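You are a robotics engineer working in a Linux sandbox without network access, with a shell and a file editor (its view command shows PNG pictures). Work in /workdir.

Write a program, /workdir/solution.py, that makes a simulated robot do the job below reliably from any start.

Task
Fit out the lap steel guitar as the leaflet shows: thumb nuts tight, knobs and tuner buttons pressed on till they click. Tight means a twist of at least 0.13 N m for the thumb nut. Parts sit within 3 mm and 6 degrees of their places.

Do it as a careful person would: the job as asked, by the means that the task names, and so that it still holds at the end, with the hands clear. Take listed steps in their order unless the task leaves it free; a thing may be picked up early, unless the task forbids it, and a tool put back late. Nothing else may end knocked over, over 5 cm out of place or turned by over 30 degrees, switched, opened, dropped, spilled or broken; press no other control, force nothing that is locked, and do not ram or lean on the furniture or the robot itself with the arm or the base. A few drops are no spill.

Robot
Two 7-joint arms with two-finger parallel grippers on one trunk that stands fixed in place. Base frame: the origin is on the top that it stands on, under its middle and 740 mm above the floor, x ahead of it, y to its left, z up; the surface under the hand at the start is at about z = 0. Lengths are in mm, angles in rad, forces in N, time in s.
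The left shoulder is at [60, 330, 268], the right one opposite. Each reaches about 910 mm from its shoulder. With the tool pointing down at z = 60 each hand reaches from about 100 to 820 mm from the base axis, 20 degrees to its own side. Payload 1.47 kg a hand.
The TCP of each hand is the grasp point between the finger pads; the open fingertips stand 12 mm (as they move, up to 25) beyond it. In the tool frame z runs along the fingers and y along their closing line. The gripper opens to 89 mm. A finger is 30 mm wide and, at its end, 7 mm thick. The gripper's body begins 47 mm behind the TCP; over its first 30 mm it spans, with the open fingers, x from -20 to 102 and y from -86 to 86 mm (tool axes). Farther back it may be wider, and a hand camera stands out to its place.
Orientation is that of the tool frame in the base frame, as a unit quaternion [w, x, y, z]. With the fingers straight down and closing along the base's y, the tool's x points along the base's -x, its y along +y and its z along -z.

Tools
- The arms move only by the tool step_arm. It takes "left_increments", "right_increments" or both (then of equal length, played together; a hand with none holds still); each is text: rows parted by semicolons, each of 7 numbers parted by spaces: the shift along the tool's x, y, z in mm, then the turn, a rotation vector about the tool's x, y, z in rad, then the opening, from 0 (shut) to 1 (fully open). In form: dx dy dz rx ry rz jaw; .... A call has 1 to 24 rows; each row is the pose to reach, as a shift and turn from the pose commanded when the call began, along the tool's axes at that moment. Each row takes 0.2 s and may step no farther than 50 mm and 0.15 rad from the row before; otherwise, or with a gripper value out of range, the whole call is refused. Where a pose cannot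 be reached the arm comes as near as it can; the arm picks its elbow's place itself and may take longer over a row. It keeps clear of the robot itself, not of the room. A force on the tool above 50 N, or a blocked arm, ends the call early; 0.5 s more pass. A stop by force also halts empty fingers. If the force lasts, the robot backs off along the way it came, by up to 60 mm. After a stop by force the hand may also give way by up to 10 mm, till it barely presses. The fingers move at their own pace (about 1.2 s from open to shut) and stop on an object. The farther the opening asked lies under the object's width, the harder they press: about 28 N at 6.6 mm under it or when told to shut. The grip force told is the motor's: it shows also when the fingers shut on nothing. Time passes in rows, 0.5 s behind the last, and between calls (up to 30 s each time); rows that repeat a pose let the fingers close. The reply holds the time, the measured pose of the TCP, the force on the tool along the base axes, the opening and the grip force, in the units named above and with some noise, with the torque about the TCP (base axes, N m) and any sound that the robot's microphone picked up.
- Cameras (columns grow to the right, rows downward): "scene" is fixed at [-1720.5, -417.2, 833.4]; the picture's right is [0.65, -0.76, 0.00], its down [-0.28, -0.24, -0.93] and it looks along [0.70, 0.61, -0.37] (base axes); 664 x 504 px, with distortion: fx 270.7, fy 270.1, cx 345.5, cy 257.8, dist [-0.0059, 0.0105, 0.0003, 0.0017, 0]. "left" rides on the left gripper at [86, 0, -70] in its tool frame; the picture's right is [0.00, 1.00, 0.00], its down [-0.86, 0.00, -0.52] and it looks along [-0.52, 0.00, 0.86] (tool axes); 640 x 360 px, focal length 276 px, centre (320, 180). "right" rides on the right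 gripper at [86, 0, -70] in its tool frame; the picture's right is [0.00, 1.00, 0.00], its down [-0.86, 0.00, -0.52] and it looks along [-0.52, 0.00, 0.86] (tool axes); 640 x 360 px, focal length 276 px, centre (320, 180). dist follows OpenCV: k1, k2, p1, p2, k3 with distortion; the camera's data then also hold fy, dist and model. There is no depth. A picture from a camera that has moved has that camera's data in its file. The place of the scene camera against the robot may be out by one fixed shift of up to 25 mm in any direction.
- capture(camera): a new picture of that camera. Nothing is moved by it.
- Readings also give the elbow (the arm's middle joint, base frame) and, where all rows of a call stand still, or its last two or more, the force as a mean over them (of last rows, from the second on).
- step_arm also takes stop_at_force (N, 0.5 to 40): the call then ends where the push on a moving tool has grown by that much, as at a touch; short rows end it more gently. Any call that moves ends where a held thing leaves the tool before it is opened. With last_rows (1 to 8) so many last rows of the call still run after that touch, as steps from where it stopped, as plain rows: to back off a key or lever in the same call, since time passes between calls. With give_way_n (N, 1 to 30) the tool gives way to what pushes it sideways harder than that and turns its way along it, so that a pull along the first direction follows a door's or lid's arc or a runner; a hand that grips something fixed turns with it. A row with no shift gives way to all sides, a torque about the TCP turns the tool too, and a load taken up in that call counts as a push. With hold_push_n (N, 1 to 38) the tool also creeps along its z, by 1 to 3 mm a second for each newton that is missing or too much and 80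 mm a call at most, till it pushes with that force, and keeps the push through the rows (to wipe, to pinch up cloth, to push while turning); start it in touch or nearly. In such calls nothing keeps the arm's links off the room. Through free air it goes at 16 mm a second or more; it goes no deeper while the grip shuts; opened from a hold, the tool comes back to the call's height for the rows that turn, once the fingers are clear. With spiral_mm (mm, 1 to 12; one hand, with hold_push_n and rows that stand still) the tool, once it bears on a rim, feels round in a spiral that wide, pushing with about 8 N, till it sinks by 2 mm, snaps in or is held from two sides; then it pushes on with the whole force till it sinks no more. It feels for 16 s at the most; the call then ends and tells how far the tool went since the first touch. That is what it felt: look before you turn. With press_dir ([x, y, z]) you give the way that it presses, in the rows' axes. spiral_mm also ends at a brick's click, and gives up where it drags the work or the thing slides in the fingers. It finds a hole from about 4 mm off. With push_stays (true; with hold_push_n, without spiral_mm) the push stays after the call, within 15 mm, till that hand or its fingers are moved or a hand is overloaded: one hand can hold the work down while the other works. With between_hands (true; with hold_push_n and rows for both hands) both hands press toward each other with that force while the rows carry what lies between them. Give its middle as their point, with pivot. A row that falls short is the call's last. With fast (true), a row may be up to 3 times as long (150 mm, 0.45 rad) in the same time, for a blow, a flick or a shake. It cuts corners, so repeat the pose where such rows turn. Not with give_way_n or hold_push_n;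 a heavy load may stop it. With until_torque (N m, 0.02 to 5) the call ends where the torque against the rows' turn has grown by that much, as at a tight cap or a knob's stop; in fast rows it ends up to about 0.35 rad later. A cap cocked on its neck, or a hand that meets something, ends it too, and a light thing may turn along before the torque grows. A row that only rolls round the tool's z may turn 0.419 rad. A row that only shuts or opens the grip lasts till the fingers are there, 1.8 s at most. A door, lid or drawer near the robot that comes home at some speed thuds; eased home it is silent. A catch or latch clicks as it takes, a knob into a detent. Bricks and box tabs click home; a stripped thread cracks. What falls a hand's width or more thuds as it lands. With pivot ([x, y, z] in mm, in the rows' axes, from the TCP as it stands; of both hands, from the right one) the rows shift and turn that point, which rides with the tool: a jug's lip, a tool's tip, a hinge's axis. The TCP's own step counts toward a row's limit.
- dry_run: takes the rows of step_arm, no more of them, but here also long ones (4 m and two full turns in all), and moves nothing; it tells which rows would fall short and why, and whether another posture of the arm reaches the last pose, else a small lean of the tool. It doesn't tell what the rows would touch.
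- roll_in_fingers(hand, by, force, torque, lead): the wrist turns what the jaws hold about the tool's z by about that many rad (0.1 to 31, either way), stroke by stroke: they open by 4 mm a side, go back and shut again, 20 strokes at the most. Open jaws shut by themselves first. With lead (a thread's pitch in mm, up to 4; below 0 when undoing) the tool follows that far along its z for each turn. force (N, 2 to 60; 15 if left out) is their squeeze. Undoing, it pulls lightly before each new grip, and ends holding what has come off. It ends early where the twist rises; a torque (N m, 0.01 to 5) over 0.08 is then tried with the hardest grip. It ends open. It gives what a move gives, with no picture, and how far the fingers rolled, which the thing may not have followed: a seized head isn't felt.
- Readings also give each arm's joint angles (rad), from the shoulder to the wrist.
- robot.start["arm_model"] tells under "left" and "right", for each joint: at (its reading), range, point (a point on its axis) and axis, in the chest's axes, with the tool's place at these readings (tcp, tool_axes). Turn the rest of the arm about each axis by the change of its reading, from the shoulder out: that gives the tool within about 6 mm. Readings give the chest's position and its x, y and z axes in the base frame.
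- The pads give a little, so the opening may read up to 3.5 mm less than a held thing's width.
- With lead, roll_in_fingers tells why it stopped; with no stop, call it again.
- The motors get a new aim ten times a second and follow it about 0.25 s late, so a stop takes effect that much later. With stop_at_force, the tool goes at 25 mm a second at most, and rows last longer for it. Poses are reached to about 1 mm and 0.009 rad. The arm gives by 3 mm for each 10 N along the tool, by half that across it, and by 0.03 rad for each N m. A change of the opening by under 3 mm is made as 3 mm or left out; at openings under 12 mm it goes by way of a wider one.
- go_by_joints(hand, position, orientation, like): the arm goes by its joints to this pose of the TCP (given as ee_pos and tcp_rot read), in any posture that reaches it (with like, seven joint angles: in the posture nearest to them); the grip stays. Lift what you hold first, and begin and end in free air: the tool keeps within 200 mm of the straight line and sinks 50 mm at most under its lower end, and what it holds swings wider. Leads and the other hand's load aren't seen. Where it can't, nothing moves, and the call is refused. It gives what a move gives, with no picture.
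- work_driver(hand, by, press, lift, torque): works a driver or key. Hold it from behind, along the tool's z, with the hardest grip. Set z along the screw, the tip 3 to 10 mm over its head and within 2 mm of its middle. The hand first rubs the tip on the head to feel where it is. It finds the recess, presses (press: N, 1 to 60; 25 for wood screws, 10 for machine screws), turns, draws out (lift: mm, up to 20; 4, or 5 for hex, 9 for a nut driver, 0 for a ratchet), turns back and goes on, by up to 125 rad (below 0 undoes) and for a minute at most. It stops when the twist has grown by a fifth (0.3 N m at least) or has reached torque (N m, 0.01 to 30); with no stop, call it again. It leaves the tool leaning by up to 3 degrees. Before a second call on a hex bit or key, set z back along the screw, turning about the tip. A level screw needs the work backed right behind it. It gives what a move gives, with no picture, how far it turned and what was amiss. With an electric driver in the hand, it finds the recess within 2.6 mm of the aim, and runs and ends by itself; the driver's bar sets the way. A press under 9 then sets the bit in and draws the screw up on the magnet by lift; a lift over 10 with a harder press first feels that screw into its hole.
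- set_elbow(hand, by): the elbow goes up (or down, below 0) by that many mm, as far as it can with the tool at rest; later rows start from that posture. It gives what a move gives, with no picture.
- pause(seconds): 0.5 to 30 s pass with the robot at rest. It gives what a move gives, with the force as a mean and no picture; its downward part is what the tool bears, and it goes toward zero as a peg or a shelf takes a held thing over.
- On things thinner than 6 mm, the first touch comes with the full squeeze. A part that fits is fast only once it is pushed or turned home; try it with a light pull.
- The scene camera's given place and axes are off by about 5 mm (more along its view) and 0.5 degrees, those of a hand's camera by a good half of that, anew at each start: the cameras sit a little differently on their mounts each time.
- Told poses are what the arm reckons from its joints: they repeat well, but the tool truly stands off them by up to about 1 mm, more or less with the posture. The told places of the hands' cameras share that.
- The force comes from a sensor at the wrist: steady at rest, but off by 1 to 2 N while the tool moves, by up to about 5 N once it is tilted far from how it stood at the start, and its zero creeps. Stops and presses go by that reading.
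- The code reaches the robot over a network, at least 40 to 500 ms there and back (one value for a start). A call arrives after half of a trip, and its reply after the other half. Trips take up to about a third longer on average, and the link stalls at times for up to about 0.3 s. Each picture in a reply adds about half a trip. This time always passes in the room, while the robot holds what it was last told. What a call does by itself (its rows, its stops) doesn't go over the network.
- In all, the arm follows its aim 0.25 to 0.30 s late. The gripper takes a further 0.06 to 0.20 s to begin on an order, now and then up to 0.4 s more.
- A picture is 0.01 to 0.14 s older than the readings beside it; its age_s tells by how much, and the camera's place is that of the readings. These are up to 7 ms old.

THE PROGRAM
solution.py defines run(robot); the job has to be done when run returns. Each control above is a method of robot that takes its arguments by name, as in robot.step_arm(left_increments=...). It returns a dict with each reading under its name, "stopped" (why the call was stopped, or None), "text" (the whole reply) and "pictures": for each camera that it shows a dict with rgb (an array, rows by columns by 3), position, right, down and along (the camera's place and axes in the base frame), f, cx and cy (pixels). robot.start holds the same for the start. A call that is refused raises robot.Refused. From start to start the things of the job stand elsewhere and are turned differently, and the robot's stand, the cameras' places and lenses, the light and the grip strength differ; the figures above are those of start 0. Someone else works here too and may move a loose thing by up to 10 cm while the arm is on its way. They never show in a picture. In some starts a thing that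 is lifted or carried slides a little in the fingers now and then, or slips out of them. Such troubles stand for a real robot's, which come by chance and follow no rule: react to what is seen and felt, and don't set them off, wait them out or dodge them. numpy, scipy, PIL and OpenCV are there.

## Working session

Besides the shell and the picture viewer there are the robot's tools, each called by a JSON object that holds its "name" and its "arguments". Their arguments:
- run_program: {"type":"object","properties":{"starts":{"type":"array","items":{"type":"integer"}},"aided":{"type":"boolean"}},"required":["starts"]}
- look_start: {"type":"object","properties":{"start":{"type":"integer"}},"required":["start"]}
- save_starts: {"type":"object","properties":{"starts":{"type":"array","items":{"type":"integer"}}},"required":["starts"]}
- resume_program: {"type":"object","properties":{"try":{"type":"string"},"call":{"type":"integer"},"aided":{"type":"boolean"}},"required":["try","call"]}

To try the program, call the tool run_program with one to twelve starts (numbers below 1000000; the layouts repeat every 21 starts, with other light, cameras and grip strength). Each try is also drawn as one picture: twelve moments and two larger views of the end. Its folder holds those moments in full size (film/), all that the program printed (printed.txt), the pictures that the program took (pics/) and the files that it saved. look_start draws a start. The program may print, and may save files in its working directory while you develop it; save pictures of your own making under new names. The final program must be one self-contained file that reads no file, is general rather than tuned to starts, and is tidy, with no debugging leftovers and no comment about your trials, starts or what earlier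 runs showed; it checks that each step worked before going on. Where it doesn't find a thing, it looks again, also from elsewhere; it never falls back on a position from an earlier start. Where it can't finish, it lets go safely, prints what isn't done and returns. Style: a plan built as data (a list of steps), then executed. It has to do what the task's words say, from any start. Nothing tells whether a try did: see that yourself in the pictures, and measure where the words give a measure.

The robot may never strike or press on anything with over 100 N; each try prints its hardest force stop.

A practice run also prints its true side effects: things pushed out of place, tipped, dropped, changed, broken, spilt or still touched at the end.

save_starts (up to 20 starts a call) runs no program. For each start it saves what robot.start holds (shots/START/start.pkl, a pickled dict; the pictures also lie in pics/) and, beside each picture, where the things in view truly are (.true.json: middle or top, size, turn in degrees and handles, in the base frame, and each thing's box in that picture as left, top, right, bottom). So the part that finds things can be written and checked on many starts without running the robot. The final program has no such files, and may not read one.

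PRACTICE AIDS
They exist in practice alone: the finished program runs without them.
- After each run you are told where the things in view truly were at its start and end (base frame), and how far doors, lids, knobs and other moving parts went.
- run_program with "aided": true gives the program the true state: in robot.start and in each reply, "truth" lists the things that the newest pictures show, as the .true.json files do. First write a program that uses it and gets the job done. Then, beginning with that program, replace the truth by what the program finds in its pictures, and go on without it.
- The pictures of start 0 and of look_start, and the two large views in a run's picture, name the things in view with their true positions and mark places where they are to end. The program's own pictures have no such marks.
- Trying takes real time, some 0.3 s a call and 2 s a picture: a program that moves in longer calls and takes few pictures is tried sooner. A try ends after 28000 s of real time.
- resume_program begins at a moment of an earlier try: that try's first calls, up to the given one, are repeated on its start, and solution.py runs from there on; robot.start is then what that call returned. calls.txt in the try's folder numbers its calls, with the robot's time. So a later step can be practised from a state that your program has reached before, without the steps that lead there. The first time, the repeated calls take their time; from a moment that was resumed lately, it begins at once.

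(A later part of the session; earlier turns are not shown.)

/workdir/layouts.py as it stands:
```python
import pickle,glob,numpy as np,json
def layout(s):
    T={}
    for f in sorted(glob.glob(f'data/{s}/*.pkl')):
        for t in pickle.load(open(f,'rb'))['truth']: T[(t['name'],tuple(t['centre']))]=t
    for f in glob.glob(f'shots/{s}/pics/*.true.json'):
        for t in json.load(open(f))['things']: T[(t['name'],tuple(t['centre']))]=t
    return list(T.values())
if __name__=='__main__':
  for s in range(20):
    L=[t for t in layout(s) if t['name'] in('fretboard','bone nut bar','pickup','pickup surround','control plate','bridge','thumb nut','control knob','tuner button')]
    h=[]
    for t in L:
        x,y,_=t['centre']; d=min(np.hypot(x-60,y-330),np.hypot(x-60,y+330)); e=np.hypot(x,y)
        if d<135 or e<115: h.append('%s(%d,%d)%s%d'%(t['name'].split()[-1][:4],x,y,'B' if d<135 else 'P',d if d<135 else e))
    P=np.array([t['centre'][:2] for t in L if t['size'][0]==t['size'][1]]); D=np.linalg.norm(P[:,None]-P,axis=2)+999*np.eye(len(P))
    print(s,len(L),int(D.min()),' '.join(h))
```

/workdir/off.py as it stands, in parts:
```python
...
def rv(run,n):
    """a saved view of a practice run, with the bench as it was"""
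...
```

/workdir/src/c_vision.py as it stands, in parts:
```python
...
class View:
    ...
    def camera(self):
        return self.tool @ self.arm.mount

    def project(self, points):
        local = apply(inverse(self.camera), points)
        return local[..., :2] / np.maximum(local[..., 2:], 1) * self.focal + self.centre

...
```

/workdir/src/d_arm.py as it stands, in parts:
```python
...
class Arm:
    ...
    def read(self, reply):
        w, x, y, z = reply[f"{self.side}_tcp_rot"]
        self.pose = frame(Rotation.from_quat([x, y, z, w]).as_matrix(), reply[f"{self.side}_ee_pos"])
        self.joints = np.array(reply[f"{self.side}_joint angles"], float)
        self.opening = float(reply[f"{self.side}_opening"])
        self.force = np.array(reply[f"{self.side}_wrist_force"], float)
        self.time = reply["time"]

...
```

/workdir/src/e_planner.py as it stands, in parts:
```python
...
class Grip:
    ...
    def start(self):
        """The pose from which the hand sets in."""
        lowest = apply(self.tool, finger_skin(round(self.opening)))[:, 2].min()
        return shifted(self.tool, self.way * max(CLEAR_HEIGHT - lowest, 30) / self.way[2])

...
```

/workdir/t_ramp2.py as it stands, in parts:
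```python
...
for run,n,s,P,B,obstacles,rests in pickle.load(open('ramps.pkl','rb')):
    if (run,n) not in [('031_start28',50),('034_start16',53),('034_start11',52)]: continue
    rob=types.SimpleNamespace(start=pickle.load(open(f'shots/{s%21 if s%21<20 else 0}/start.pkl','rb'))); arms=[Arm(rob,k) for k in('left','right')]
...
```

{"name": "run_program", "arguments": {"starts": [20,105,211,322,433,544,129,240,345,450,556,660]}}

```text
start 20: the program ran to its end; ended at 1580 s after 715 calls; force stops 0; side effects: none; picture: runs/037_start20/film.png
truly, at the start (base frame, mm): fretboard middle [260.0, 235.0, 15.0], turned -90.0 degrees; pickup middle [254.0, -43.0, 15.0], turned -13.0 degrees; control plate middle [96.0, -73.0, 14.0], turned -116.0 degrees; bridge middle [225.0, -308.0, 9.0], turned -4.0 degrees; thumb nut middle [118.0, -187.0, 7.0], turned -84.0 degrees; thumb nut middle [181.0, -193.0, 7.0], turned -66.0 degrees; control knob middle [191.0, -99.0, 9.0], turned -123.0 degrees; control knob middle [199.0, -39.0, 9.0], turned -113.0 degrees; leaflet middle [580.0, 106.0, 133.0], turned -87.0 degrees; lap steel body middle [372.0, 55.0, 30.0], turned -90.0 degrees; long batten rest middle [260.0, 235.0, 6.0], turned -90.0 degrees; short batten rest middle [96.0, -73.0, 6.0], turned -116.0 degrees; packet of strings middle [330.0, 570.0, 9.0], turned -82.0 degrees
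truly, at the end (base frame, mm): fretboard middle [372.0, 88.0, 43.0], turned -90.0 degrees; pickup middle [372.0, -218.0, 41.0], turned -90.0 degrees; pickup surround middle [372.0, -218.0, 45.0], turned -90.0 degrees; control plate middle [436.0, -192.0, 42.0], turned 90.0 degrees; bridge middle [372.0, -282.0, 48.0], turned 90.0 degrees; thumb nut middle [342.0, -282.0, 59.0], turned -163.0 degrees; thumb nut middle [402.0, -282.0, 59.0], turned -120.0 degrees; control knob middle [436.0, -162.0, 54.0], turned -154.0 degrees; control knob middle [436.0, -222.0, 54.0], turned 158.0 degrees; tin of wax middle [330.0, -470.0, 16.0], turned -90.0 degrees; long batten rest middle [260.0, 235.0, 6.0], turned -90.0 degrees; banded pack of coasters middle [340.0, 870.0, 12.0], turned -90.0 degrees
Trouble with the thumb nut at (-30, -337) on the body: the part slipped out of the fingers.
Trouble with the thumb nut at (30, -337) on the body: the fingers did not close on the part.
Trouble with the thumb nut at (30, -337) on the body: the fingers did not close on the part.
The guitar is fitted out.

start 105: the program ran to its end; ended at 1248 s after 530 calls; force stops 0; side effects: none; picture: runs/037_start105/film.png
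truly, at the start (base frame, mm): fretboard middle [260.0, 235.0, 15.0], turned -90.0 degrees; pickup middle [246.0, -41.0, 15.0], turned -8.0 degrees; pickup surround middle [226.0, -165.0, 5.0], turned 6.0 degrees; control plate middle [118.0, -142.0, 14.0], turned -66.0 degrees; bridge middle [259.0, -269.0, 9.0], turned 1.0 degrees; leaflet middle [597.0, 153.0, 133.0], turned -89.0 degrees; long batten rest middle [260.0, 235.0, 6.0], turned -90.0 degrees; lap steel body middle [372.0, 55.0, 30.0], turned -90.0 degrees; short batten rest middle [118.0, -142.0, 6.0], turned -66.0 degrees
truly, at the end (base frame, mm): fretboard middle [372.0, 88.0, 43.0], turned -90.0 degrees; pickup middle [371.0, -218.0, 41.0], turned -90.0 degrees; pickup surround middle [371.0, -218.0, 45.0], turned -90.0 degrees; control plate middle [435.0, -193.0, 42.0], turned -90.0 degrees; bridge middle [371.0, -282.0, 48.0], turned 90.0 degrees; thumb nut middle [341.0, -282.0, 59.0], turned -115.0 degrees; thumb nut middle [401.0, -282.0, 59.0], turned -136.0 degrees; control knob middle [435.0, -162.0, 54.0], turned -140.0 degrees; control knob middle [435.0, -222.0, 54.0], turned 174.0 degrees; packet of strings middle [330.0, 570.0, 9.0], turned -82.0 degrees; tin of wax middle [330.0, -470.0, 16.0], turned -90.0 degrees; long batten rest middle [260.0, 235.0, 6.0], turned -90.0 degrees; banded pack of coasters middle [340.0, 870.0, 12.0], turned -90.0 degrees
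The guitar is fitted out.

start 211: the program ran to its end; ended at 1127 s after 581 calls; force stops 0; side effects: none; picture: runs/037_start211/film.png
truly, at the start (base frame, mm): fretboard middle [260.0, 235.0, 15.0], turned -90.0 degrees; bone nut bar middle [164.0, 77.0, 12.0], turned 11.0 degrees; pickup middle [235.0, -42.0, 15.0], turned -5.0 degrees; pickup surround middle [205.0, -149.0, 5.0], turned 23.0 degrees; control plate middle [109.0, -76.0, 14.0], turned -96.0 degrees; thumb nut middle [279.0, -388.0, 7.0], turned -89.0 degrees; long batten rest middle [260.0, 235.0, 6.0], turned -90.0 degrees; lap steel body middle [372.0, 55.0, 30.0], turned -90.0 degrees; leaflet middle [598.0, 87.0, 133.0], turned -94.0 degrees; packet of strings middle [330.0, 570.0, 9.0], turned -82.0 degrees
truly, at the end (base frame, mm): fretboard middle [372.0, 92.0, 43.0], turned -90.0 degrees; pickup middle [370.0, -214.0, 41.0], turned -90.0 degrees; pickup surround middle [370.0, -214.0, 45.0], turned 90.0 degrees; control plate middle [434.0, -189.0, 42.0], turned 89.0 degrees; bridge middle [370.0, -278.0, 48.0], turned 90.0 degrees; thumb nut middle [399.0, -278.0, 59.0], turned 179.0 degrees; thumb nut middle [339.0, -278.0, 59.0], turned -71.0 degrees; control knob middle [434.0, -158.0, 54.0], turned -113.0 degrees; control knob middle [434.0, -218.0, 54.0], turned -175.0 degrees; packet of strings middle [330.0, 570.0, 9.0], turned -82.0 degrees; tin of wax middle [330.0, -470.0, 16.0], turned -90.0 degrees; long batten rest middle [260.0, 235.0, 6.0], turned -90.0 degrees; banded pack of coasters middle [340.0, 870.0, 12.0], turned -90.0 degrees
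Trouble with the pickup surround at (0, -273) on the body: the part slipped out of the fingers.
The guitar is fitted out.

start 322: the program ran to its end; ended at 1221 s after 623 calls; force stops 0; side effects: none; picture: runs/037_start322/film.png
truly, at the start (base frame, mm): fretboard middle [210.0, 185.0, 15.0], turned -90.0 degrees; bone nut bar middle [90.0, -3.0, 12.0], turned 24.0 degrees; pickup middle [198.0, -71.0, 15.0], turned 5.0 degrees; pickup surround middle [171.0, -185.0, 5.0], turned 4.0 degrees; control plate middle [72.0, -141.0, 14.0], turned -80.0 degrees; bridge middle [184.0, -317.0, 9.0], turned -6.0 degrees; thumb nut middle [110.0, -232.0, 7.0], turned -109.0 degrees; thumb nut middle [173.0, -417.0, 7.0], turned -60.0 degrees; control knob middle [150.0, -40.0, 9.0], turned -86.0 degrees; control knob middle [149.0, -104.0, 9.0], turned -98.0 degrees; leaflet middle [528.0, 37.0, 133.0], turned -92.0 degrees; long batten rest middle [210.0, 185.0, 6.0], turned -90.0 degrees; lap steel body middle [322.0, 5.0, 30.0], turned -90.0 degrees; short batten rest middle [72.0, -141.0, 6.0], turned -80.0 degrees
truly, at the end (base frame, mm): fretboard middle [322.0, 38.0, 43.0], turned -90.0 degrees; bone nut bar middle [322.0, 250.0, 44.0], turned -90.0 degrees; pickup middle [321.0, -268.0, 41.0], turned -90.0 degrees; pickup surround middle [322.0, -267.0, 45.0], turned -90.0 degrees; control plate middle [386.0, -242.0, 42.0], turned 90.0 degrees; bridge middle [322.0, -332.0, 48.0], turned -90.0 degrees; thumb nut middle [292.0, -332.0, 59.0], turned -172.0 degrees; thumb nut middle [352.0, -332.0, 59.0], turned -29.0 degrees; control knob middle [386.0, -272.0, 54.0], turned -147.0 degrees; control knob middle [386.0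, -212.0, 54.0], turned -143.0 degrees; tuner button middle [294.0, 326.0, 59.0], turned -93.0 degrees; tuner button middle [294.0, 362.0, 59.0], turned 116.0 degrees; tuner button middle [350.0, 290.0, 59.0], turned 82.0 degrees; tuner button middle [350.0, 326.0, 59.0], turned -76.0 degrees; tuner button middle [294.0, 290.0, 59.0], turned -115.0 degrees; tuner button middle [350.0, 362.0, 59.0], turned 19.0 degrees
The guitar is fitted out.

start 433: the program ran to its end; ended at 1079 s after 573 calls; force stops 0; side effects: none; picture: runs/037_start433/film.png
truly, at the start (base frame, mm): fretboard middle [260.0, 135.0, 15.0], turned -90.0 degrees; bone nut bar middle [169.0, -31.0, 12.0], turned 7.0 degrees; pickup middle [230.0, -124.0, 15.0], turned 18.0 degrees; pickup surround middle [226.0, -297.0, 5.0], turned 9.0 degrees; control plate middle [108.0, -134.0, 14.0], turned -74.0 degrees; thumb nut middle [155.0, -224.0, 7.0], turned -120.0 degrees; thumb nut middle [170.0, -329.0, 7.0], turned -118.0 degrees; control knob middle [176.0, -111.0, 9.0], turned -92.0 degrees; control knob middle [204.0, -191.0, 9.0], turned -94.0 degrees; tuner button middle [61.0, 193.0, 10.0], turned -74.0 degrees; tuner button middle [186.0, 265.0, 10.0], turned -54.0 degrees; tuner button middle [139.0, 169.0, 10.0], turned -113.0 degrees; tuner button middle [198.0, 184.0, 10.0], turned -56.0 degrees; tuner button middle [128.0, 72.0, 10.0], turned -71.0 degrees; tuner button middle [178.0, 29.0, 10.0], turned -78.0 degrees; leaflet middle [585.0, -35.0, 133.0], turned -92.0 degrees
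truly, at the end (base frame, mm): fretboard middle [372.0, -13.0, 43.0], turned -90.0 degrees; bone nut bar middle [372.0, 200.0, 44.0], turned 90.0 degrees; pickup middle [372.0, -318.0, 41.0], turned -90.0 degrees; pickup surround middle [371.0, -318.0, 45.0], turned -90.0 degrees; control plate middle [436.0, -292.0, 42.0], turned -90.0 degrees; bridge middle [372.0, -382.0, 48.0], turned 90.0 degrees; thumb nut middle [342.0, -382.0, 59.0], turned -129.0 degrees; thumb nut middle [402.0, -382.0, 59.0], turned 5.0 degrees; control knob middle [436.0, -262.0, 54.0], turned -108.0 degrees; control knob middle [436.0, -322.0, 54.0], turned -18.0 degrees; tuner button middle [344.0, 240.0, 59.0], turned -74.0 degrees; tuner button middle [344.0, 276.0, 59.0], turned -86.0 degrees; tuner button middle [400.0, 240.0, 59.0], turned -114.0 degrees; tuner button middle [400.0, 276.0, 59.0], turned -88.0 degrees; tuner button middle [344.0, 312.0, 59.0], turned -72.0 degrees; tuner button middle [400.0, 312.0, 59.0], turned -3.0 degrees
Trouble with the control plate at (64, -247) on the body: the part slipped out of the fingers.
The guitar is fitted out.

start 544: the program ran to its end; ended at 1160 s after 600 calls; force stops 0; side effects: none; picture: runs/037_start544/film.png
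truly, at the start (base frame, mm): fretboard middle [260.0, 35.0, 15.0], turned -90.0 degrees; pickup middle [254.0, -226.0, 15.0], turned -11.0 degrees; control plate middle [107.0, -218.0, 14.0], turned -61.0 degrees; bridge middle [239.0, -484.0, 9.0], turned 13.0 degrees; leaflet middle [591.0, -111.0, 133.0], turned -90.0 degrees; tin of wax middle [330.0, -670.0, 16.0], turned -90.0 degrees; lap steel body middle [372.0, -145.0, 30.0], turned -90.0 degrees
truly, at the end (base frame, mm): fretboard middle [372.0, -112.0, 43.0], turned -90.0 degrees; bone nut bar middle [371.0, 100.0, 44.0], turned 90.0 degrees; pickup middle [372.0, -418.0, 41.0], turned -90.0 degrees; pickup surround middle [372.0, -418.0, 45.0], turned -90.0 degrees; control plate middle [436.0, -392.0, 42.0], turned -90.0 degrees; bridge middle [372.0, -482.0, 48.0], turned 90.0 degrees; thumb nut middle [342.0, -482.0, 59.0], turned -27.0 degrees; thumb nut middle [402.0, -482.0, 59.0], turned -3.0 degrees; control knob middle [436.0, -362.0, 54.0], turned 161.0 degrees; control knob middle [436.0, -422.0, 54.0], turned -170.0 degrees; tuner button middle [400.0, 140.0, 59.0], turned -72.0 degrees; tuner button middle [344.0, 176.0, 59.0], turned -164.0 degrees; tuner button middle [400.0, 212.0, 59.0], turned -49.0 degrees; tuner button middle [344.0, 212.0, 59.0], turned -51.0 degrees; tuner button middle [344.0, 140.0, 59.0], turned -73.0 degrees; tuner button middle [400.0, 176.0, 59.0], turned -69.0 degrees
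Trouble with the pickup surround at (0, -273) on the body: a pose was out of reach.
The guitar is fitted out.

start 129: the program ran to its end; ended at 1439 s after 631 calls; force stops 0; side effects: none; picture: runs/037_start129/film.png
truly, at the start (base frame, mm): fretboard middle [210.0, 285.0, 15.0], turned -90.0 degrees; pickup middle [188.0, 11.0, 15.0], turned 7.0 degrees; pickup surround middle [184.0, -96.0, 5.0], turned 8.0 degrees; control plate middle [90.0, -118.0, 14.0], turned -79.0 degrees; bridge middle [199.0, -252.0, 9.0], turned 9.0 degrees; thumb nut middle [196.0, -172.0, 7.0], turned -119.0 degrees; thumb nut middle [49.0, -242.0, 7.0], turned -83.0 degrees; control knob middle [87.0, -29.0, 9.0], turned -99.0 degrees; leaflet middle [525.0, 242.0, 133.0], turned -92.0 degrees; lap steel body middle [322.0, 105.0, 30.0], turned -90.0 degrees; packet of strings middle [280.0, 620.0, 9.0], turned -82.0 degrees
truly, at the end (base frame, mm): fretboard middle [319.0, 138.0, 43.0], turned -91.0 degrees; bone nut bar middle [322.0, 350.0, 44.0], turned 89.0 degrees; pickup middle [315.0, -168.0, 41.0], turned 89.0 degrees; pickup surround middle [316.0, -168.0, 45.0], turned 90.0 degrees; control plate middle [379.0, -142.0, 42.0], turned 89.0 degrees; bridge middle [314.0, -231.0, 48.0], turned -91.0 degrees; thumb nut middle [284.0, -231.0, 59.0], turned -140.0 degrees; thumb nut middle [344.0, -232.0, 59.0], turned 119.0 degrees; control knob middle [379.0, -173.0, 54.0], turned -64.0 degrees; control knob middle [380.0, -113.0, 54.0], turned -9.0 degrees; packet of strings middle [280.0, 620.0, 9.0], turned -82.0 degrees; tin of wax middle [280.0, -420.0, 16.0], turned -90.0 degrees; long batten rest middle [210.0, 285.0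, 6.0], turned -90.0 degrees; leaflet middle [525.0, 242.0, 133.0], turned -92.0 degrees
The guitar is fitted out.

start 240: the program ran to its end; ended at 1792 s after 850 calls; force stops 1, the hardest at 50 N; side effects: none; picture: runs/037_start240/film.png
truly, at the start (base frame, mm): fretboard middle [210.0, 185.0, 15.0], turned -90.0 degrees; pickup middle [204.0, -86.0, 15.0], turned 10.0 degrees; pickup surround middle [154.0, -193.0, 5.0], turned -12.0 degrees; control plate middle [74.0, -115.0, 14.0], turned -72.0 degrees; leaflet middle [527.0, 39.0, 133.0], turned -88.0 degrees; lap steel body middle [322.0, 5.0, 30.0], turned -90.0 degrees; tin of wax middle [280.0, -520.0, 16.0], turned -90.0 degrees
truly, at the end (base frame, mm): fretboard middle [319.0, 42.0, 43.0], turned -91.0 degrees; bone nut bar middle [322.0, 254.0, 44.0], turned -91.0 degrees; pickup middle [316.0, -264.0, 41.0], turned -91.0 degrees; pickup surround middle [316.0, -264.0, 45.0], turned -91.0 degrees; control plate middle [380.0, -239.0, 42.0], turned 89.0 degrees; bridge middle [315.0, -328.0, 49.0], turned 89.0 degrees; thumb nut middle [345.0, -328.0, 59.0], turned -25.0 degrees; thumb nut middle [285.0, -328.0, 59.0], turned -72.0 degrees; control knob middle [380.0, -269.0, 54.0], turned -79.0 degrees; control knob middle [380.0, -209.0, 54.0], turned -147.0 degrees; tuner button middle [294.0, 294.0, 59.0], turned 133.0 degrees; tuner button middle [295.0, 366.0, 59.0], turned -25.0 degrees; tuner button middle [294.0, 330.0, 59.0], turned 25.0 degrees; tuner button middle [350.0, 293.0, 59.0], turned 14.0 degrees; tuner button middle [350.0, 329.0, 59.0], turned 29.0 degrees; tuner button middle [351.0, 365.0, 59.0], turned -61.0 degrees
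Trouble with the thumb nut at (-30, -337) on the body: the part slipped out of the fingers.
Trouble with the thumb nut at (30, -337) on the body: the thumb nut does not go onto its seat.
Trouble with the thumb nut at (30, -337) on the body: the thumb nut is not in its place.
Trouble with the thumb nut at (30, -337) on the body: the nut did not come tight.
Trouble with the thumb nut at (30, -337) on the body: the nut did not come tight.
Trouble with the thumb nut at (30, -337) on the body: the nut did not come tight.
Trouble with the thumb nut at (30, -337) on the body: the nut did not come tight.
Trouble with the thumb nut at (30, -337) on the body: the nut did not come tight.
Trouble with the thumb nut at (30, -337) on the body: the nut did not come tight.
Trouble with the thumb nut at (30, -337) on the body: the nut did not come tight.
Trouble with the thumb nut at (30, -337) on the body: the nut did not come tight.
Trouble with the thumb nut at (30, -337) on the body: the nut did not come tight.
Trouble with the thumb nut at (30, -337) on the body: the nut did not come tight.
Trouble with the thumb nut at (30, -337) on the body: the nut did not come tight.
Trouble with the thumb nut at (30, -337) on the body: the nut did not come tight.
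Trouble with the thumb nut at (30, -337) on the body: the nut did not come tight.
Trouble with the thumb nut at (30, -337) on the body: the nut did not come tight.
Trouble with the thumb nut at (30, -337) on the body: the nut did not come tight.
Trouble with the thumb nut at (30, -337) on the body: the nut did not come tight.
Not done: the thumb nut at (30, -337) on the body.

start 345: the program ran to its end; ended at 1211 s after 597 calls; force stops 0; side effects: none; picture: runs/037_start345/film.png
truly, at the start (base frame, mm): fretboard middle [210.0, 185.0, 15.0], turned -90.0 degrees; pickup middle [204.0, -86.0, 15.0], turned 10.0 degrees; pickup surround middle [154.0, -193.0, 5.0], turned -12.0 degrees; control plate middle [74.0, -115.0, 14.0], turned -72.0 degrees; bridge middle [189.0, -361.0, 9.0], turned 29.0 degrees; leaflet middle [527.0, 39.0, 133.0], turned -88.0 degrees; lap steel body middle [322.0, 5.0, 30.0], turned -90.0 degrees; long batten rest middle [210.0, 185.0, 6.0], turned -90.0 degrees
truly, at the end (base frame, mm): fretboard middle [322.0, 38.0, 43.0], turned -90.0 degrees; bone nut bar middle [322.0, 250.0, 44.0], turned -90.0 degrees; pickup middle [322.0, -268.0, 41.0], turned -90.0 degrees; pickup surround middle [322.0, -268.0, 45.0], turned -90.0 degrees; control plate middle [385.0, -242.0, 42.0], turned 90.0 degrees; bridge middle [322.0, -332.0, 48.0], turned 90.0 degrees; thumb nut middle [292.0, -332.0, 59.0], turned 122.0 degrees; thumb nut middle [352.0, -332.0, 59.0], turned -177.0 degrees; control knob middle [386.0, -272.0, 54.0], turned -138.0 degrees; control knob middle [386.0, -212.0, 54.0], turned -132.0 degrees; tuner button middle [294.0, 290.0, 59.0], turned 32.0 degrees; tuner button middle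 [294.0, 362.0, 59.0], turned -25.0 degrees; tuner button middle [294.0, 326.0, 59.0], turned -110.0 degrees; tuner button middle [350.0, 290.0, 59.0], turned 15.0 degrees; tuner button middle [350.0, 326.0, 59.0], turned -90.0 degrees; tuner button middle [350.0, 362.0, 59.0], turned 12.0 degrees
Trouble with the control plate at (64, -247) on the body: the part slipped out of the fingers.
The guitar is fitted out.

start 450: the program ran to its end; ended at 1140 s after 570 calls; force stops 0; side effects: none; picture: runs/037_start450/film.png
truly, at the start (base frame, mm): fretboard middle [210.0, 185.0, 15.0], turned -90.0 degrees; pickup middle [204.0, -86.0, 15.0], turned 10.0 degrees; pickup surround middle [154.0, -193.0, 5.0], turned -12.0 degrees; control plate middle [74.0, -115.0, 14.0], turned -72.0 degrees; bridge middle [189.0, -361.0, 9.0], turned 29.0 degrees; leaflet middle [527.0, 39.0, 133.0], turned -88.0 degrees; lap steel body middle [322.0, 5.0, 30.0], turned -90.0 degrees
truly, at the end (base frame, mm): fretboard middle [322.0, 38.0, 43.0], turned -90.0 degrees; bone nut bar middle [322.0, 250.0, 44.0], turned -90.0 degrees; pickup middle [322.0, -268.0, 41.0], turned -90.0 degrees; pickup surround middle [321.0, -268.0, 45.0], turned -90.0 degrees; control plate middle [386.0, -242.0, 42.0], turned 90.0 degrees; bridge middle [322.0, -332.0, 48.0], turned 90.0 degrees; thumb nut middle [292.0, -332.0, 59.0], turned 117.0 degrees; thumb nut middle [352.0, -332.0, 59.0], turned 180.0 degrees; control knob middle [386.0, -272.0, 54.0], turned -138.0 degrees; control knob middle [386.0, -212.0, 54.0], turned -132.0 degrees; tuner button middle [294.0, 290.0, 59.0], turned 30.0 degrees; tuner button middle [294.0, 362.0, 59.0],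 turned -24.0 degrees; tuner button middle [294.0, 326.0, 59.0], turned -94.0 degrees; tuner button middle [350.0, 290.0, 59.0], turned -90.0 degrees; tuner button middle [350.0, 326.0, 59.0], turned -90.0 degrees; tuner button middle [350.0, 362.0, 59.0], turned 11.0 degrees
The guitar is fitted out.

start 556: the program ran to its end; ended at 1827 s after 755 calls; force stops 0; side effects: none; picture: runs/037_start556/film.png
truly, at the start (base frame, mm): fretboard middle [260.0, 135.0, 15.0], turned -90.0 degrees; pickup middle [258.0, -155.0, 15.0], turned 4.0 degrees; pickup surround middle [247.0, -264.0, 5.0], turned -1.0 degrees; leaflet middle [602.0, -10.0, 133.0], turned -93.0 degrees; tin of wax middle [330.0, -570.0, 16.0], turned -90.0 degrees; lap steel body middle [372.0, -45.0, 30.0], turned -90.0 degrees
truly, at the end (base frame, mm): fretboard middle [372.0, -12.0, 43.0], turned -90.0 degrees; pickup middle [372.0, -318.0, 41.0], turned -90.0 degrees; pickup surround middle [372.0, -319.0, 45.0], turned -90.0 degrees; control plate middle [436.0, -292.0, 42.0], turned -90.0 degrees; bridge middle [373.0, -382.0, 49.0], turned 90.0 degrees; thumb nut middle [403.0, -381.0, 59.0], turned 178.0 degrees; thumb nut middle [343.0, -382.0, 59.0], turned -28.0 degrees; control knob middle [437.0, -322.0, 54.0], turned 177.0 degrees; control knob middle [437.0, -262.0, 54.0], turned -96.0 degrees; tin of wax middle [330.0, -570.0, 16.0], turned -90.0 degrees; packet of strings middle [330.0, 470.0, 9.0], turned -82.0 degrees; banded pack of coasters middle [340.0, 770.0, 12.0], turned -90.0 degrees; short batten rest middle [169.0, -257.0, 6.0], turned -89.0 degrees
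Trouble with the thumb nut at (30, -337) on the body: the part slipped out of the fingers.
Trouble with the thumb nut at (30, -337) on the body: the thumb nut is not in its place.
Trouble with the thumb nut at (30, -337) on the body: the nut did not come tight.
Trouble with the thumb nut at (30, -337) on the body: the nut did not come tight.
Trouble with the thumb nut at (30, -337) on the body: the nut did not come tight.
Trouble with the thumb nut at (30, -337) on the body: the nut did not come tight.
Trouble with the thumb nut at (30, -337) on the body: the nut did not come tight.
Trouble with the thumb nut at (30, -337) on the body: the nut did not come tight.
Trouble with the thumb nut at (30, -337) on the body: the nut did not come tight.
Trouble with the thumb nut at (30, -337) on the body: the nut did not come tight.
Trouble with the thumb nut at (30, -337) on the body: the nut did not come tight.
Trouble with the thumb nut at (30, -337) on the body: the nut did not come tight.
Trouble with the thumb nut at (30, -337) on the body: the nut did not come tight.
Trouble with the thumb nut at (30, -337) on the body: the nut did not come tight.
Trouble with the thumb nut at (30, -337) on the body: the nut did not come tight.
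Trouble with the thumb nut at (30, -337) on the body: the nut did not come tight.
Trouble with the thumb nut at (30, -337) on the body: the nut did not come tight.
Trouble with the thumb nut at (30, -337) on the body: the nut did not come tight.
Not done: the thumb nut at (30, -337) on the body.

start 660: the program ran to its end; ended at 1190 s after 580 calls; force stops 0; side effects: none; picture: runs/037_start660/film.png
truly, at the start (base frame, mm): fretboard middle [210.0, 185.0, 15.0], turned -90.0 degrees; pickup middle [204.0, -86.0, 15.0], turned 10.0 degrees; pickup surround middle [154.0, -193.0, 5.0], turned -12.0 degrees; control plate middle [74.0, -115.0, 14.0], turned -72.0 degrees; thumb nut middle [12.0, -213.0, 7.0], turned -117.0 degrees; control knob middle [129.0, 26.0, 9.0], turned -78.0 degrees; control knob middle [139.0, -95.0, 9.0], turned -72.0 degrees; leaflet middle [527.0, 39.0, 133.0], turned -88.0 degrees; lap steel body middle [322.0, 5.0, 30.0], turned -90.0 degrees; tin of wax middle [280.0, -520.0, 16.0], turned -90.0 degrees
truly, at the end (base frame, mm): fretboard middle [322.0, 38.0, 43.0], turned -90.0 degrees; bone nut bar middle [322.0, 250.0, 44.0], turned -89.0 degrees; pickup middle [321.0, -268.0, 41.0], turned -90.0 degrees; pickup surround middle [321.0, -268.0, 45.0], turned -90.0 degrees; control plate middle [385.0, -241.0, 42.0], turned 90.0 degrees; bridge middle [321.0, -332.0, 48.0], turned 90.0 degrees; thumb nut middle [291.0, -332.0, 59.0], turned 125.0 degrees; thumb nut middle [351.0, -332.0, 59.0], turned -169.0 degrees; control knob middle [385.0, -272.0, 54.0], turned -138.0 degrees; control knob middle [385.0, -212.0, 54.0], turned -133.0 degrees; tuner button middle [294.0, 290.0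, 59.0], turned 135.0 degrees; tuner button middle [294.0, 362.0, 59.0], turned -24.0 degrees; tuner button middle [294.0, 326.0, 59.0], turned -96.0 degrees; tuner button middle [350.0, 290.0, 59.0], turned -91.0 degrees; tuner button middle [350.0, 326.0, 59.0], turned -91.0 degrees; tuner button middle [350.0, 362.0, 59.0], turned 12.0 degrees
The guitar is fitted out.
```

```bash
cd /workdir; for s in 556 240; do echo == $s; grep -n "roll_in" runs/037_start$s/calls.txt | head -14 | awk '{printf "%s; ", $0}'; echo; done; grep -B3 -A3 roll_in runs/037_start556/calls.txt | head -70 | awk '{printf "%s; ", $0}'; ls runs/037_start556 runs/037_start556/pics | head -30
```

```text
== 556
186:186 434.5 s roll_in_fingers; 188:188 495.7 s roll_in_fingers; 190:190 517.5 s roll_in_fingers; 279:279 674.2 s roll_in_fingers; 286:286 685.6 s roll_in_fingers; 293:293 697.1 s roll_in_fingers; 300:300 708.5 s roll_in_fingers; 656:656 1292.4 s roll_in_fingers; 663:663 1304.1 s roll_in_fingers; 670:670 1314.3 s roll_in_fingers; 677:677 1324.7 s roll_in_fingers; 684:684 1334.8 s roll_in_fingers; 691:691 1345.2 s roll_in_fingers; 702:702 1364.2 s roll_in_fingers; 
== 240
247:247 580.1 s roll_in_fingers; 249:249 641.2 s roll_in_fingers; 251:251 665.2 s roll_in_fingers; 404:404 1031.5 s roll_in_fingers; 411:411 1042.5 s roll_in_fingers; 418:418 1053.9 s roll_in_fingers; 425:425 1066.2 s roll_in_fingers; 759:759 1638.0 s roll_in_fingers; 766:766 1649.3 s roll_in_fingers; 773:773 1661.9 s roll_in_fingers; 780:780 1672.7 s roll_in_fingers; 787:787 1685.1 s roll_in_fingers; 794:794 1696.0 s roll_in_fingers; 805:805 1718.3 s roll_in_fingers; 
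183 365.1 s capture; 184 368.9 s go_by_joints; 185 370.6 s step_arm; 186 434.5 s roll_in_fingers; 187 435.6 s step_arm; 188 495.7 s roll_in_fingers; 189 496.8 s step_arm; 190 517.5 s roll_in_fingers; 191 518.7 s step_arm; 192 519.0 s capture; 193 520.8 s step_arm; --; 276 669.2 s go_by_joints; 277 670.8 s step_arm; 278 672.5 s step_arm; 279 674.2 s roll_in_fingers; 280 675.3 s step_arm; 281 677.2 s go_by_joints; 282 677.5 s capture; 283 679.6 s go_by_joints; 284 681.0 s step_arm; 285 682.7 s step_arm; 286 685.6 s roll_in_fingers; 287 686.7 s step_arm; 288 688.6 s go_by_joints; 289 688.9 s capture; 290 691.0 s go_by_joints; 291 692.7 s step_arm; 292 694.4 s step_arm; 293 697.1 s roll_in_fingers; 294 698.2 s step_arm; 295 700.0 s go_by_joints; 296 700.3 s capture; 297 702.3 s go_by_joints; 298 703.8 s step_arm; 299 705.5 s step_arm; 300 708.5 s roll_in_fingers; 301 709.6 s step_arm; 302 712.1 s step_arm; 303 714.4 s go_by_joints; --; 653 1287.9 s go_by_joints; 654 1289.0 s step_arm; 655 1290.7 s step_arm; 656 1292.4 s roll_in_fingers; 657 1293.4 s step_arm; 658 1295.4 s go_by_joints; 659 1295.7 s capture; 660 1297.8 s go_by_joints; 661 1299.5 s step_arm; 662 1301.1 s step_arm; 663 1304.1 s roll_in_fingers; 664 1305.2 s step_arm; 665 1307.1 s go_by_joints; 666 1307.4 s capture; 667 1309.4 s go_by_joints; 668 1311.0 s step_arm; 669 1312.6 s step_arm; 670 1314.3 s roll_in_fingers; 671 1315.4 s step_arm; 672 1317.2 s go_by_joints; 673 1317.5 s capture; 674 1319.6 s go_by_joints; 675 1321.3 s step_arm; 676 1323.0 s step_arm; 677 1324.7 s roll_in_fingers; 678 1325.8 s step_arm; 679 1327.7 s go_by_joints; 680 1327.9 s capture; 681 1330.0 s go_by_joints; runs/037_start556:
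calls.txt
film
film.png
pics
printed.txt
solution.py

runs/037_start556/pics:
000_left.json
000_left.png
000_right.json
000_right.png
000_scene.json
000_scene.png
006_left.json
006_left.png
009_left.json
009_left.png
011_left.json
011_left.png
014_left.json
014_left.png
019_right.json
019_right.png
021_right.json
021_right.png
024_right.json
024_right.png
026_right.json
```

```bash
cd /workdir; cat > solution.py <<'EOF'
def run(robot):
    print(robot.start["text"][:2000])
    r = robot.capture(camera="right")
    print([(t["name"], t["centre"], t["yaw"], t["tilt"]) for t in r.get("truth") or [] if t["name"] in ("thumb nut", "bridge")])
EOF
sed -n 193,280p runs/037_start556/calls.txt | awk '{printf "%s %s %s; ", $1,$2,substr($4,1,4)}'
```

```text
193 520.8 step; 194 522.4 go_b; 195 522.6 capt; 196 524.1 step; 197 524.3 dry_; 198 529.0 step; 199 529.3 capt; 200 531.0 step; 201 532.9 step; 202 534.5 go_b; 203 534.8 capt; 204 536.8 go_b; 205 537.0 capt; 206 539.9 go_b; 207 540.2 capt; 208 550.1 step; 209 552.8 go_b; 210 553.1 capt; 211 554.5 step; 212 554.7 dry_; 213 559.4 step; 214 559.7 capt; 215 561.7 step; 216 563.5 step; 217 563.9 capt; 218 566.1 go_b; 219 567.2 step; 220 571.0 step; 221 572.1 step; 222 574.4 step; 223 575.8 step; 224 577.9 step; 225 579.4 step; 226 581.1 go_b; 227 581.4 capt; 228 582.9 step; 229 583.1 dry_; 230 587.1 step; 231 587.4 capt; 232 589.3 step; 233 591.0 step; 234 593.2 go_b; 235 593.5 capt; 236 594.9 step; 237 596.4 step; 238 597.5 step; 239 599.5 step; 240 603.8 step; 241 606.0 step; 242 607.1 step; 243 610.9 go_b; 244 611.2 capt; 245 612.6 step; 246 614.1 step; 247 615.2 step; 248 617.1 step; 249 621.4 step; 250 623.6 step; 251 624.8 step; 252 628.5 go_b; 253 628.8 capt; 254 630.2 step; 255 631.6 step; 256 632.7 step; 257 635.0 step; 258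 639.3 step; 259 640.8 step; 260 642.3 step; 261 643.6 step; 262 643.8 capt; 263 645.9 step; 264 649.6 go_b; 265 649.9 capt; 266 652.2 go_b; 267 652.5 capt; 268 655.7 go_b; 269 655.9 capt; 270 658.4 go_b; 271 658.7 capt; 272 660.8 go_b; 273 661.1 capt; 274 664.1 go_b; 275 664.4 capt; 276 669.2 go_b; 277 670.8 step; 278 672.5 step; 279 674.2 roll; 280 675.3 step; 
```

{"name": "resume_program", "arguments": {"try": "037_start556", "call": 279, "aided": true}}

```text
start 556: the program ran to its end; ended at 675 s after 1 calls; force stops 0; side effects: none; picture: runs/038_start556/film.png
truly, at the start (base frame, mm): fretboard middle [260.0, 135.0, 15.0], turned -90.0 degrees; pickup middle [258.0, -155.0, 15.0], turned 4.0 degrees; pickup surround middle [247.0, -264.0, 5.0], turned -1.0 degrees; leaflet middle [602.0, -10.0, 133.0], turned -93.0 degrees; tin of wax middle [330.0, -570.0, 16.0], turned -90.0 degrees; lap steel body middle [372.0, -45.0, 30.0], turned -90.0 degrees
truly, at the end (base frame, mm): fretboard middle [372.0, -13.0, 43.0], turned -90.0 degrees; pickup middle [372.0, -319.0, 41.0], turned -90.0 degrees; pickup surround middle [372.0, -320.0, 45.0], turned -90.0 degrees; control plate middle [436.0, -292.0, 42.0], turned -90.0 degrees; bridge middle [373.0, -383.0, 49.0], turned 90.0 degrees; thumb nut middle [402.0, -383.0, 59.0], turned 157.0 degrees; control knob middle [141.0, -160.0, 9.0], turned -93.0 degrees; control knob middle [193.0, -109.0, 9.0], turned -94.0 degrees; tin of wax middle [330.0, -570.0, 16.0], turned -90.0 degrees; packet of strings middle [330.0, 470.0, 9.0], turned -82.0 degrees; short batten rest middle [169.0, -257.0, 6.0], turned -89.0 degrees; lap steel body middle [372.0, -46.0, 30.0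], turned -90.0 degrees; banded pack of coasters middle [340.0, 770.0, 12.0], turned -90.0 degrees; leaflet middle [602.0, -10.0, 133.0], turned -93.0 degrees
time: 674.2
left_ee_pos: [260.2, 540.1, 260.0]
left_tcp_rot: [-0.001, 0.94, 0.34, 0.0]
left_wrist_force: [0.2, 0.2, -0.1]
left_ft_torque: [-0.04, 0.02, 0.0]
left_opening: 65.9
left_grip_force: 0.0
left_joint angles: [-0.815, -0.651, 0.005, 2.519, 0.002, 1.274, -0.115]
left_elbow: [-33.0, 231.2, 532.9]
right_ee_pos: [400.8, -379.0, 92.6]
right_tcp_rot: [0.0, 1.0, -0.001, -0.002]
right_wrist_force: [0.6, 0.4, 0.0]
right_ft_torque: [-0.07, 0.09, 0.01]
right_opening: 0.0
right_grip_force: 23.0
right_joint angles: [-0.098, -0.175, -0.047, 2.669, -0.014, 0.653, -0.129]
right_elbow: [60.1, -333.0, 566.1]
chest position: [0.1, -0.1, 268.0]
chest axes: [[1.0, 0.0, 0.0], [0.0, 1.0, 0.0], [0.0, 0.0, 1.0]]
fingers rolled: 0.0
strokes: 0
stopped: the grip shut on nothing
[('bridge', [373.0, -383.0, 49.0], 90.0, 0), ('thumb nut', [402.0, -383.0, 59.0], 157.0, 180)]
```

```bash
cd /workdir; python3 - <<'EOF'
import glob,json,re,cv2,numpy as np
def pics(run):
    caps=[int(l.split()[0]) for l in open(f'runs/{run}/calls.txt') if 'capture' in l]
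    fs=sorted([f for f in glob.glob(f'runs/{run}/pics/*.png') if not f.split('/')[-1].startswith('000')],key=lambda f:int(f.split('/')[-1].split('_')[0]))
    print(len(caps),len(fs)); return dict(zip(caps,fs))
P=pics('037_start556')
ims=[]
for n in (195,199,203,205,207,210,214,227,231):
    print(n,P[n]); im=cv2.imread(P[n]); ims.append(im)
cv2.imwrite('v/m.png',np.vstack([np.hstack([cv2.resize(i,None,fx=.62,fy=.62,interpolation=cv2.INTER_AREA) for i in ims[k:k+3]]) for k in (0,3,6)]))
print(open(P[199].replace('png','json')).read()[:700])
EOF
```

```text
151 151
195 runs/037_start556/pics/231_right.png
199 runs/037_start556/pics/235_right.png
203 runs/037_start556/pics/239_right.png
205 runs/037_start556/pics/241_right.png
207 runs/037_start556/pics/243_right.png
210 runs/037_start556/pics/247_right.png
214 runs/037_start556/pics/251_right.png
227 runs/037_start556/pics/265_right.png
231 runs/037_start556/pics/269_right.png
{"position": [261.3, -442.3, 56.4], "right": [-0.7024, -0.7119, 0.0003], "down": [-0.3957, 0.3908, 0.8311], "along": [-0.5917, 0.5836, -0.5561], "f": 276.4, "cx": 320.0, "cy": 180.0, "age_s": 0.045}
```

View /workdir/v/m.png

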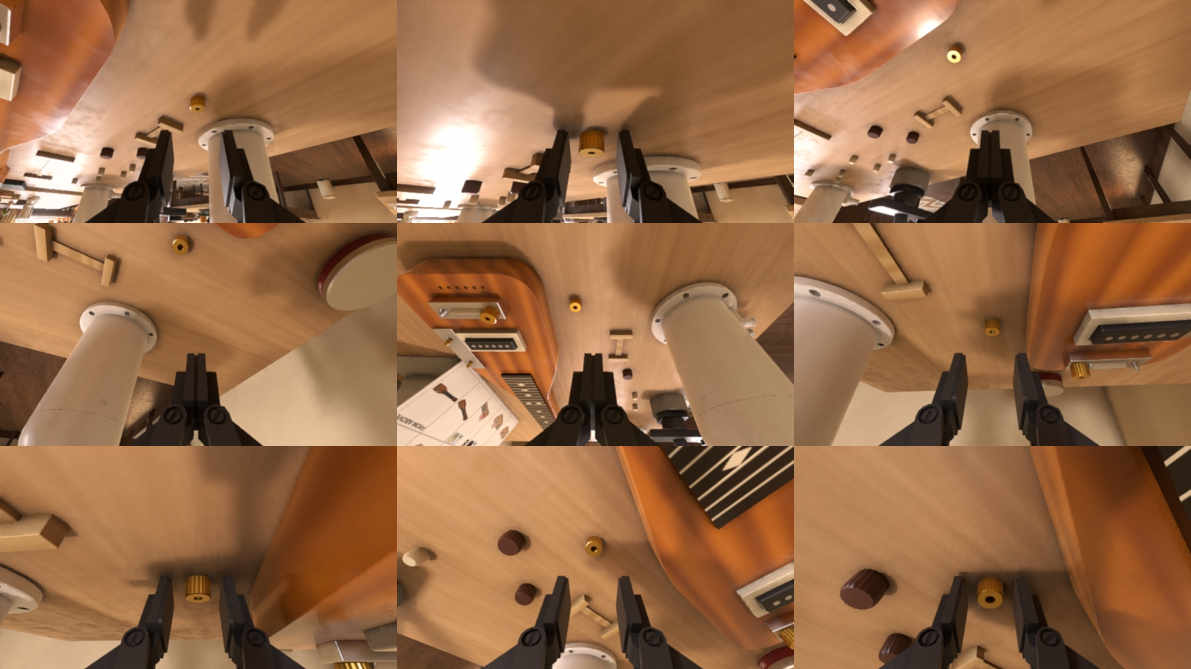

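```bash
cd /workdir; cat > pics.py <<'EOF'
import glob,json,re,cv2,numpy as np
def pics(run):
    caps=[int(l.split()[0]) for l in open(f'runs/{run}/calls.txt') if 'capture' in l]
    fs=sorted([f for f in glob.glob(f'runs/{run}/pics/*.png') if not f.split('/')[-1].startswith('000')],key=lambda f:int(f.split('/')[-1].split('_')[0]))
    assert len(caps)==len(fs); return dict(zip(caps,fs))
def zoom(f,u,v,r=22,S=5):
    im=cv2.imread(f); im=cv2.copyMakeBorder(im,r,r,r,r,0); return cv2.resize(im[int(v):int(v)+2*r,int(u):int(u)+2*r],None,fx=S,fy=S,interpolation=cv2.INTER_CUBIC)
EOF
python3 - <<'EOF'
from pics import *
P=pics('037_start556')
pts={195:(198,103),199:(592-397,142),203:(955-794,53),205:(181,245-223),207:(575-397,304-223),210:(992-794,326-223),214:(198,588-446),227:(595-397,546-446),231:(990-794,592-446)}
ims=[zoom(P[n],u/.62,v/.62,26,4) for n,(u,v) in pts.items()]; ims.append(zoom(P[207],(488-397)/.62,(317-223)/.62,26,4))
cv2.imwrite('v/m.png',np.vstack([np.hstack(ims[:5]),np.hstack(ims[5:])]))
EOF
```

```text
(no output)
```

View /workdir/v/m.png

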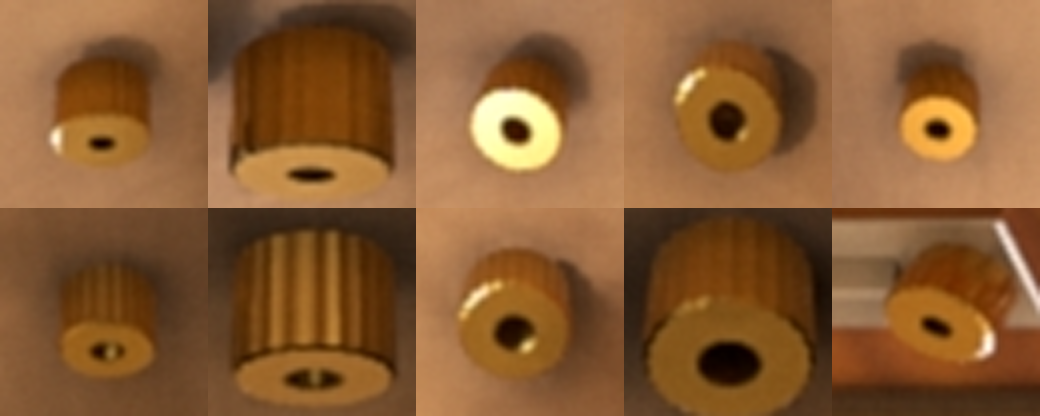

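```bash
cd /workdir; grep -hE "candidates (control plate|pickup surround).*" runs/0{28,29,30,32,34}_*/printed.txt | sed -E 's/^.*candidates (.*) [0-9] views: (\([^)]*\)) ev[^ ]* [^ ]* [^ ]* (err\[[^]]*\] tilt [0-9]+)?.*/\1 \2 \3/' | awk '{print $1,$2,$NF}' | sort | uniq -c; grep -c "DROP control plate" runs/0*/printed.txt | grep -v ":0" | wc -l;  grep -c "DROP pickup surround" runs/0*/printed.txt | grep -v ":0" | wc -l; python3 - <<'EOF'
from off import *
ims=[]
for n in (467,469,474,478,485,487,492,496):
    try: v=rv('034_start11',n)
    except IndexError: print('no',n); continue
    t=[t for t in v.d['truth'] if t['name']=='pickup surround']
    if not t: continue
    u=v.project(np.array([t[0]['centre']]))[0]; r=int(276*55/np.linalg.norm(v.camera[:3,3]-t[0]['centre']))
    im=cv2.copyMakeBorder(v.d['pic']['rgb'][:,:,::-1],300,300,300,300,0)[int(u[1])+300-r:int(u[1])+300+r,int(u[0])+300-r:int(u[0])+300+r]
    im=cv2.resize(im,(300,300),interpolation=cv2.INTER_CUBIC); cv2.putText(im,'%d t%s'%(n,t[0]['tilt']),(3,14),0,.5,(0,255,255),1); ims.append(im)
while len(ims)%4: ims.append(ims[0]*0)
cv2.imwrite('v/m.png',np.vstack([np.hstack(ims[i:i+4]) for i in range(0,len(ims),4)]))
EOF
ls runs/034_start11/v4[6-9]*
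```

```text
      7 control plate 0
      5 control plate 10
      1 control plate 159
      7 control plate 160
      1 control plate 180
      8 pickup surround 0
      3 pickup surround 180
      1 pickup surround t0.2)
      2 pickup surround t0.3)
      1 pickup surround t0.4)
8
8
runs/034_start11/v464.pkl
runs/034_start11/v467.pkl
runs/034_start11/v469.pkl
runs/034_start11/v471.pkl
runs/034_start11/v474.pkl
runs/034_start11/v478.pkl
runs/034_start11/v485.pkl
runs/034_start11/v487.pkl
runs/034_start11/v489.pkl
runs/034_start11/v492.pkl
runs/034_start11/v496.pkl
```

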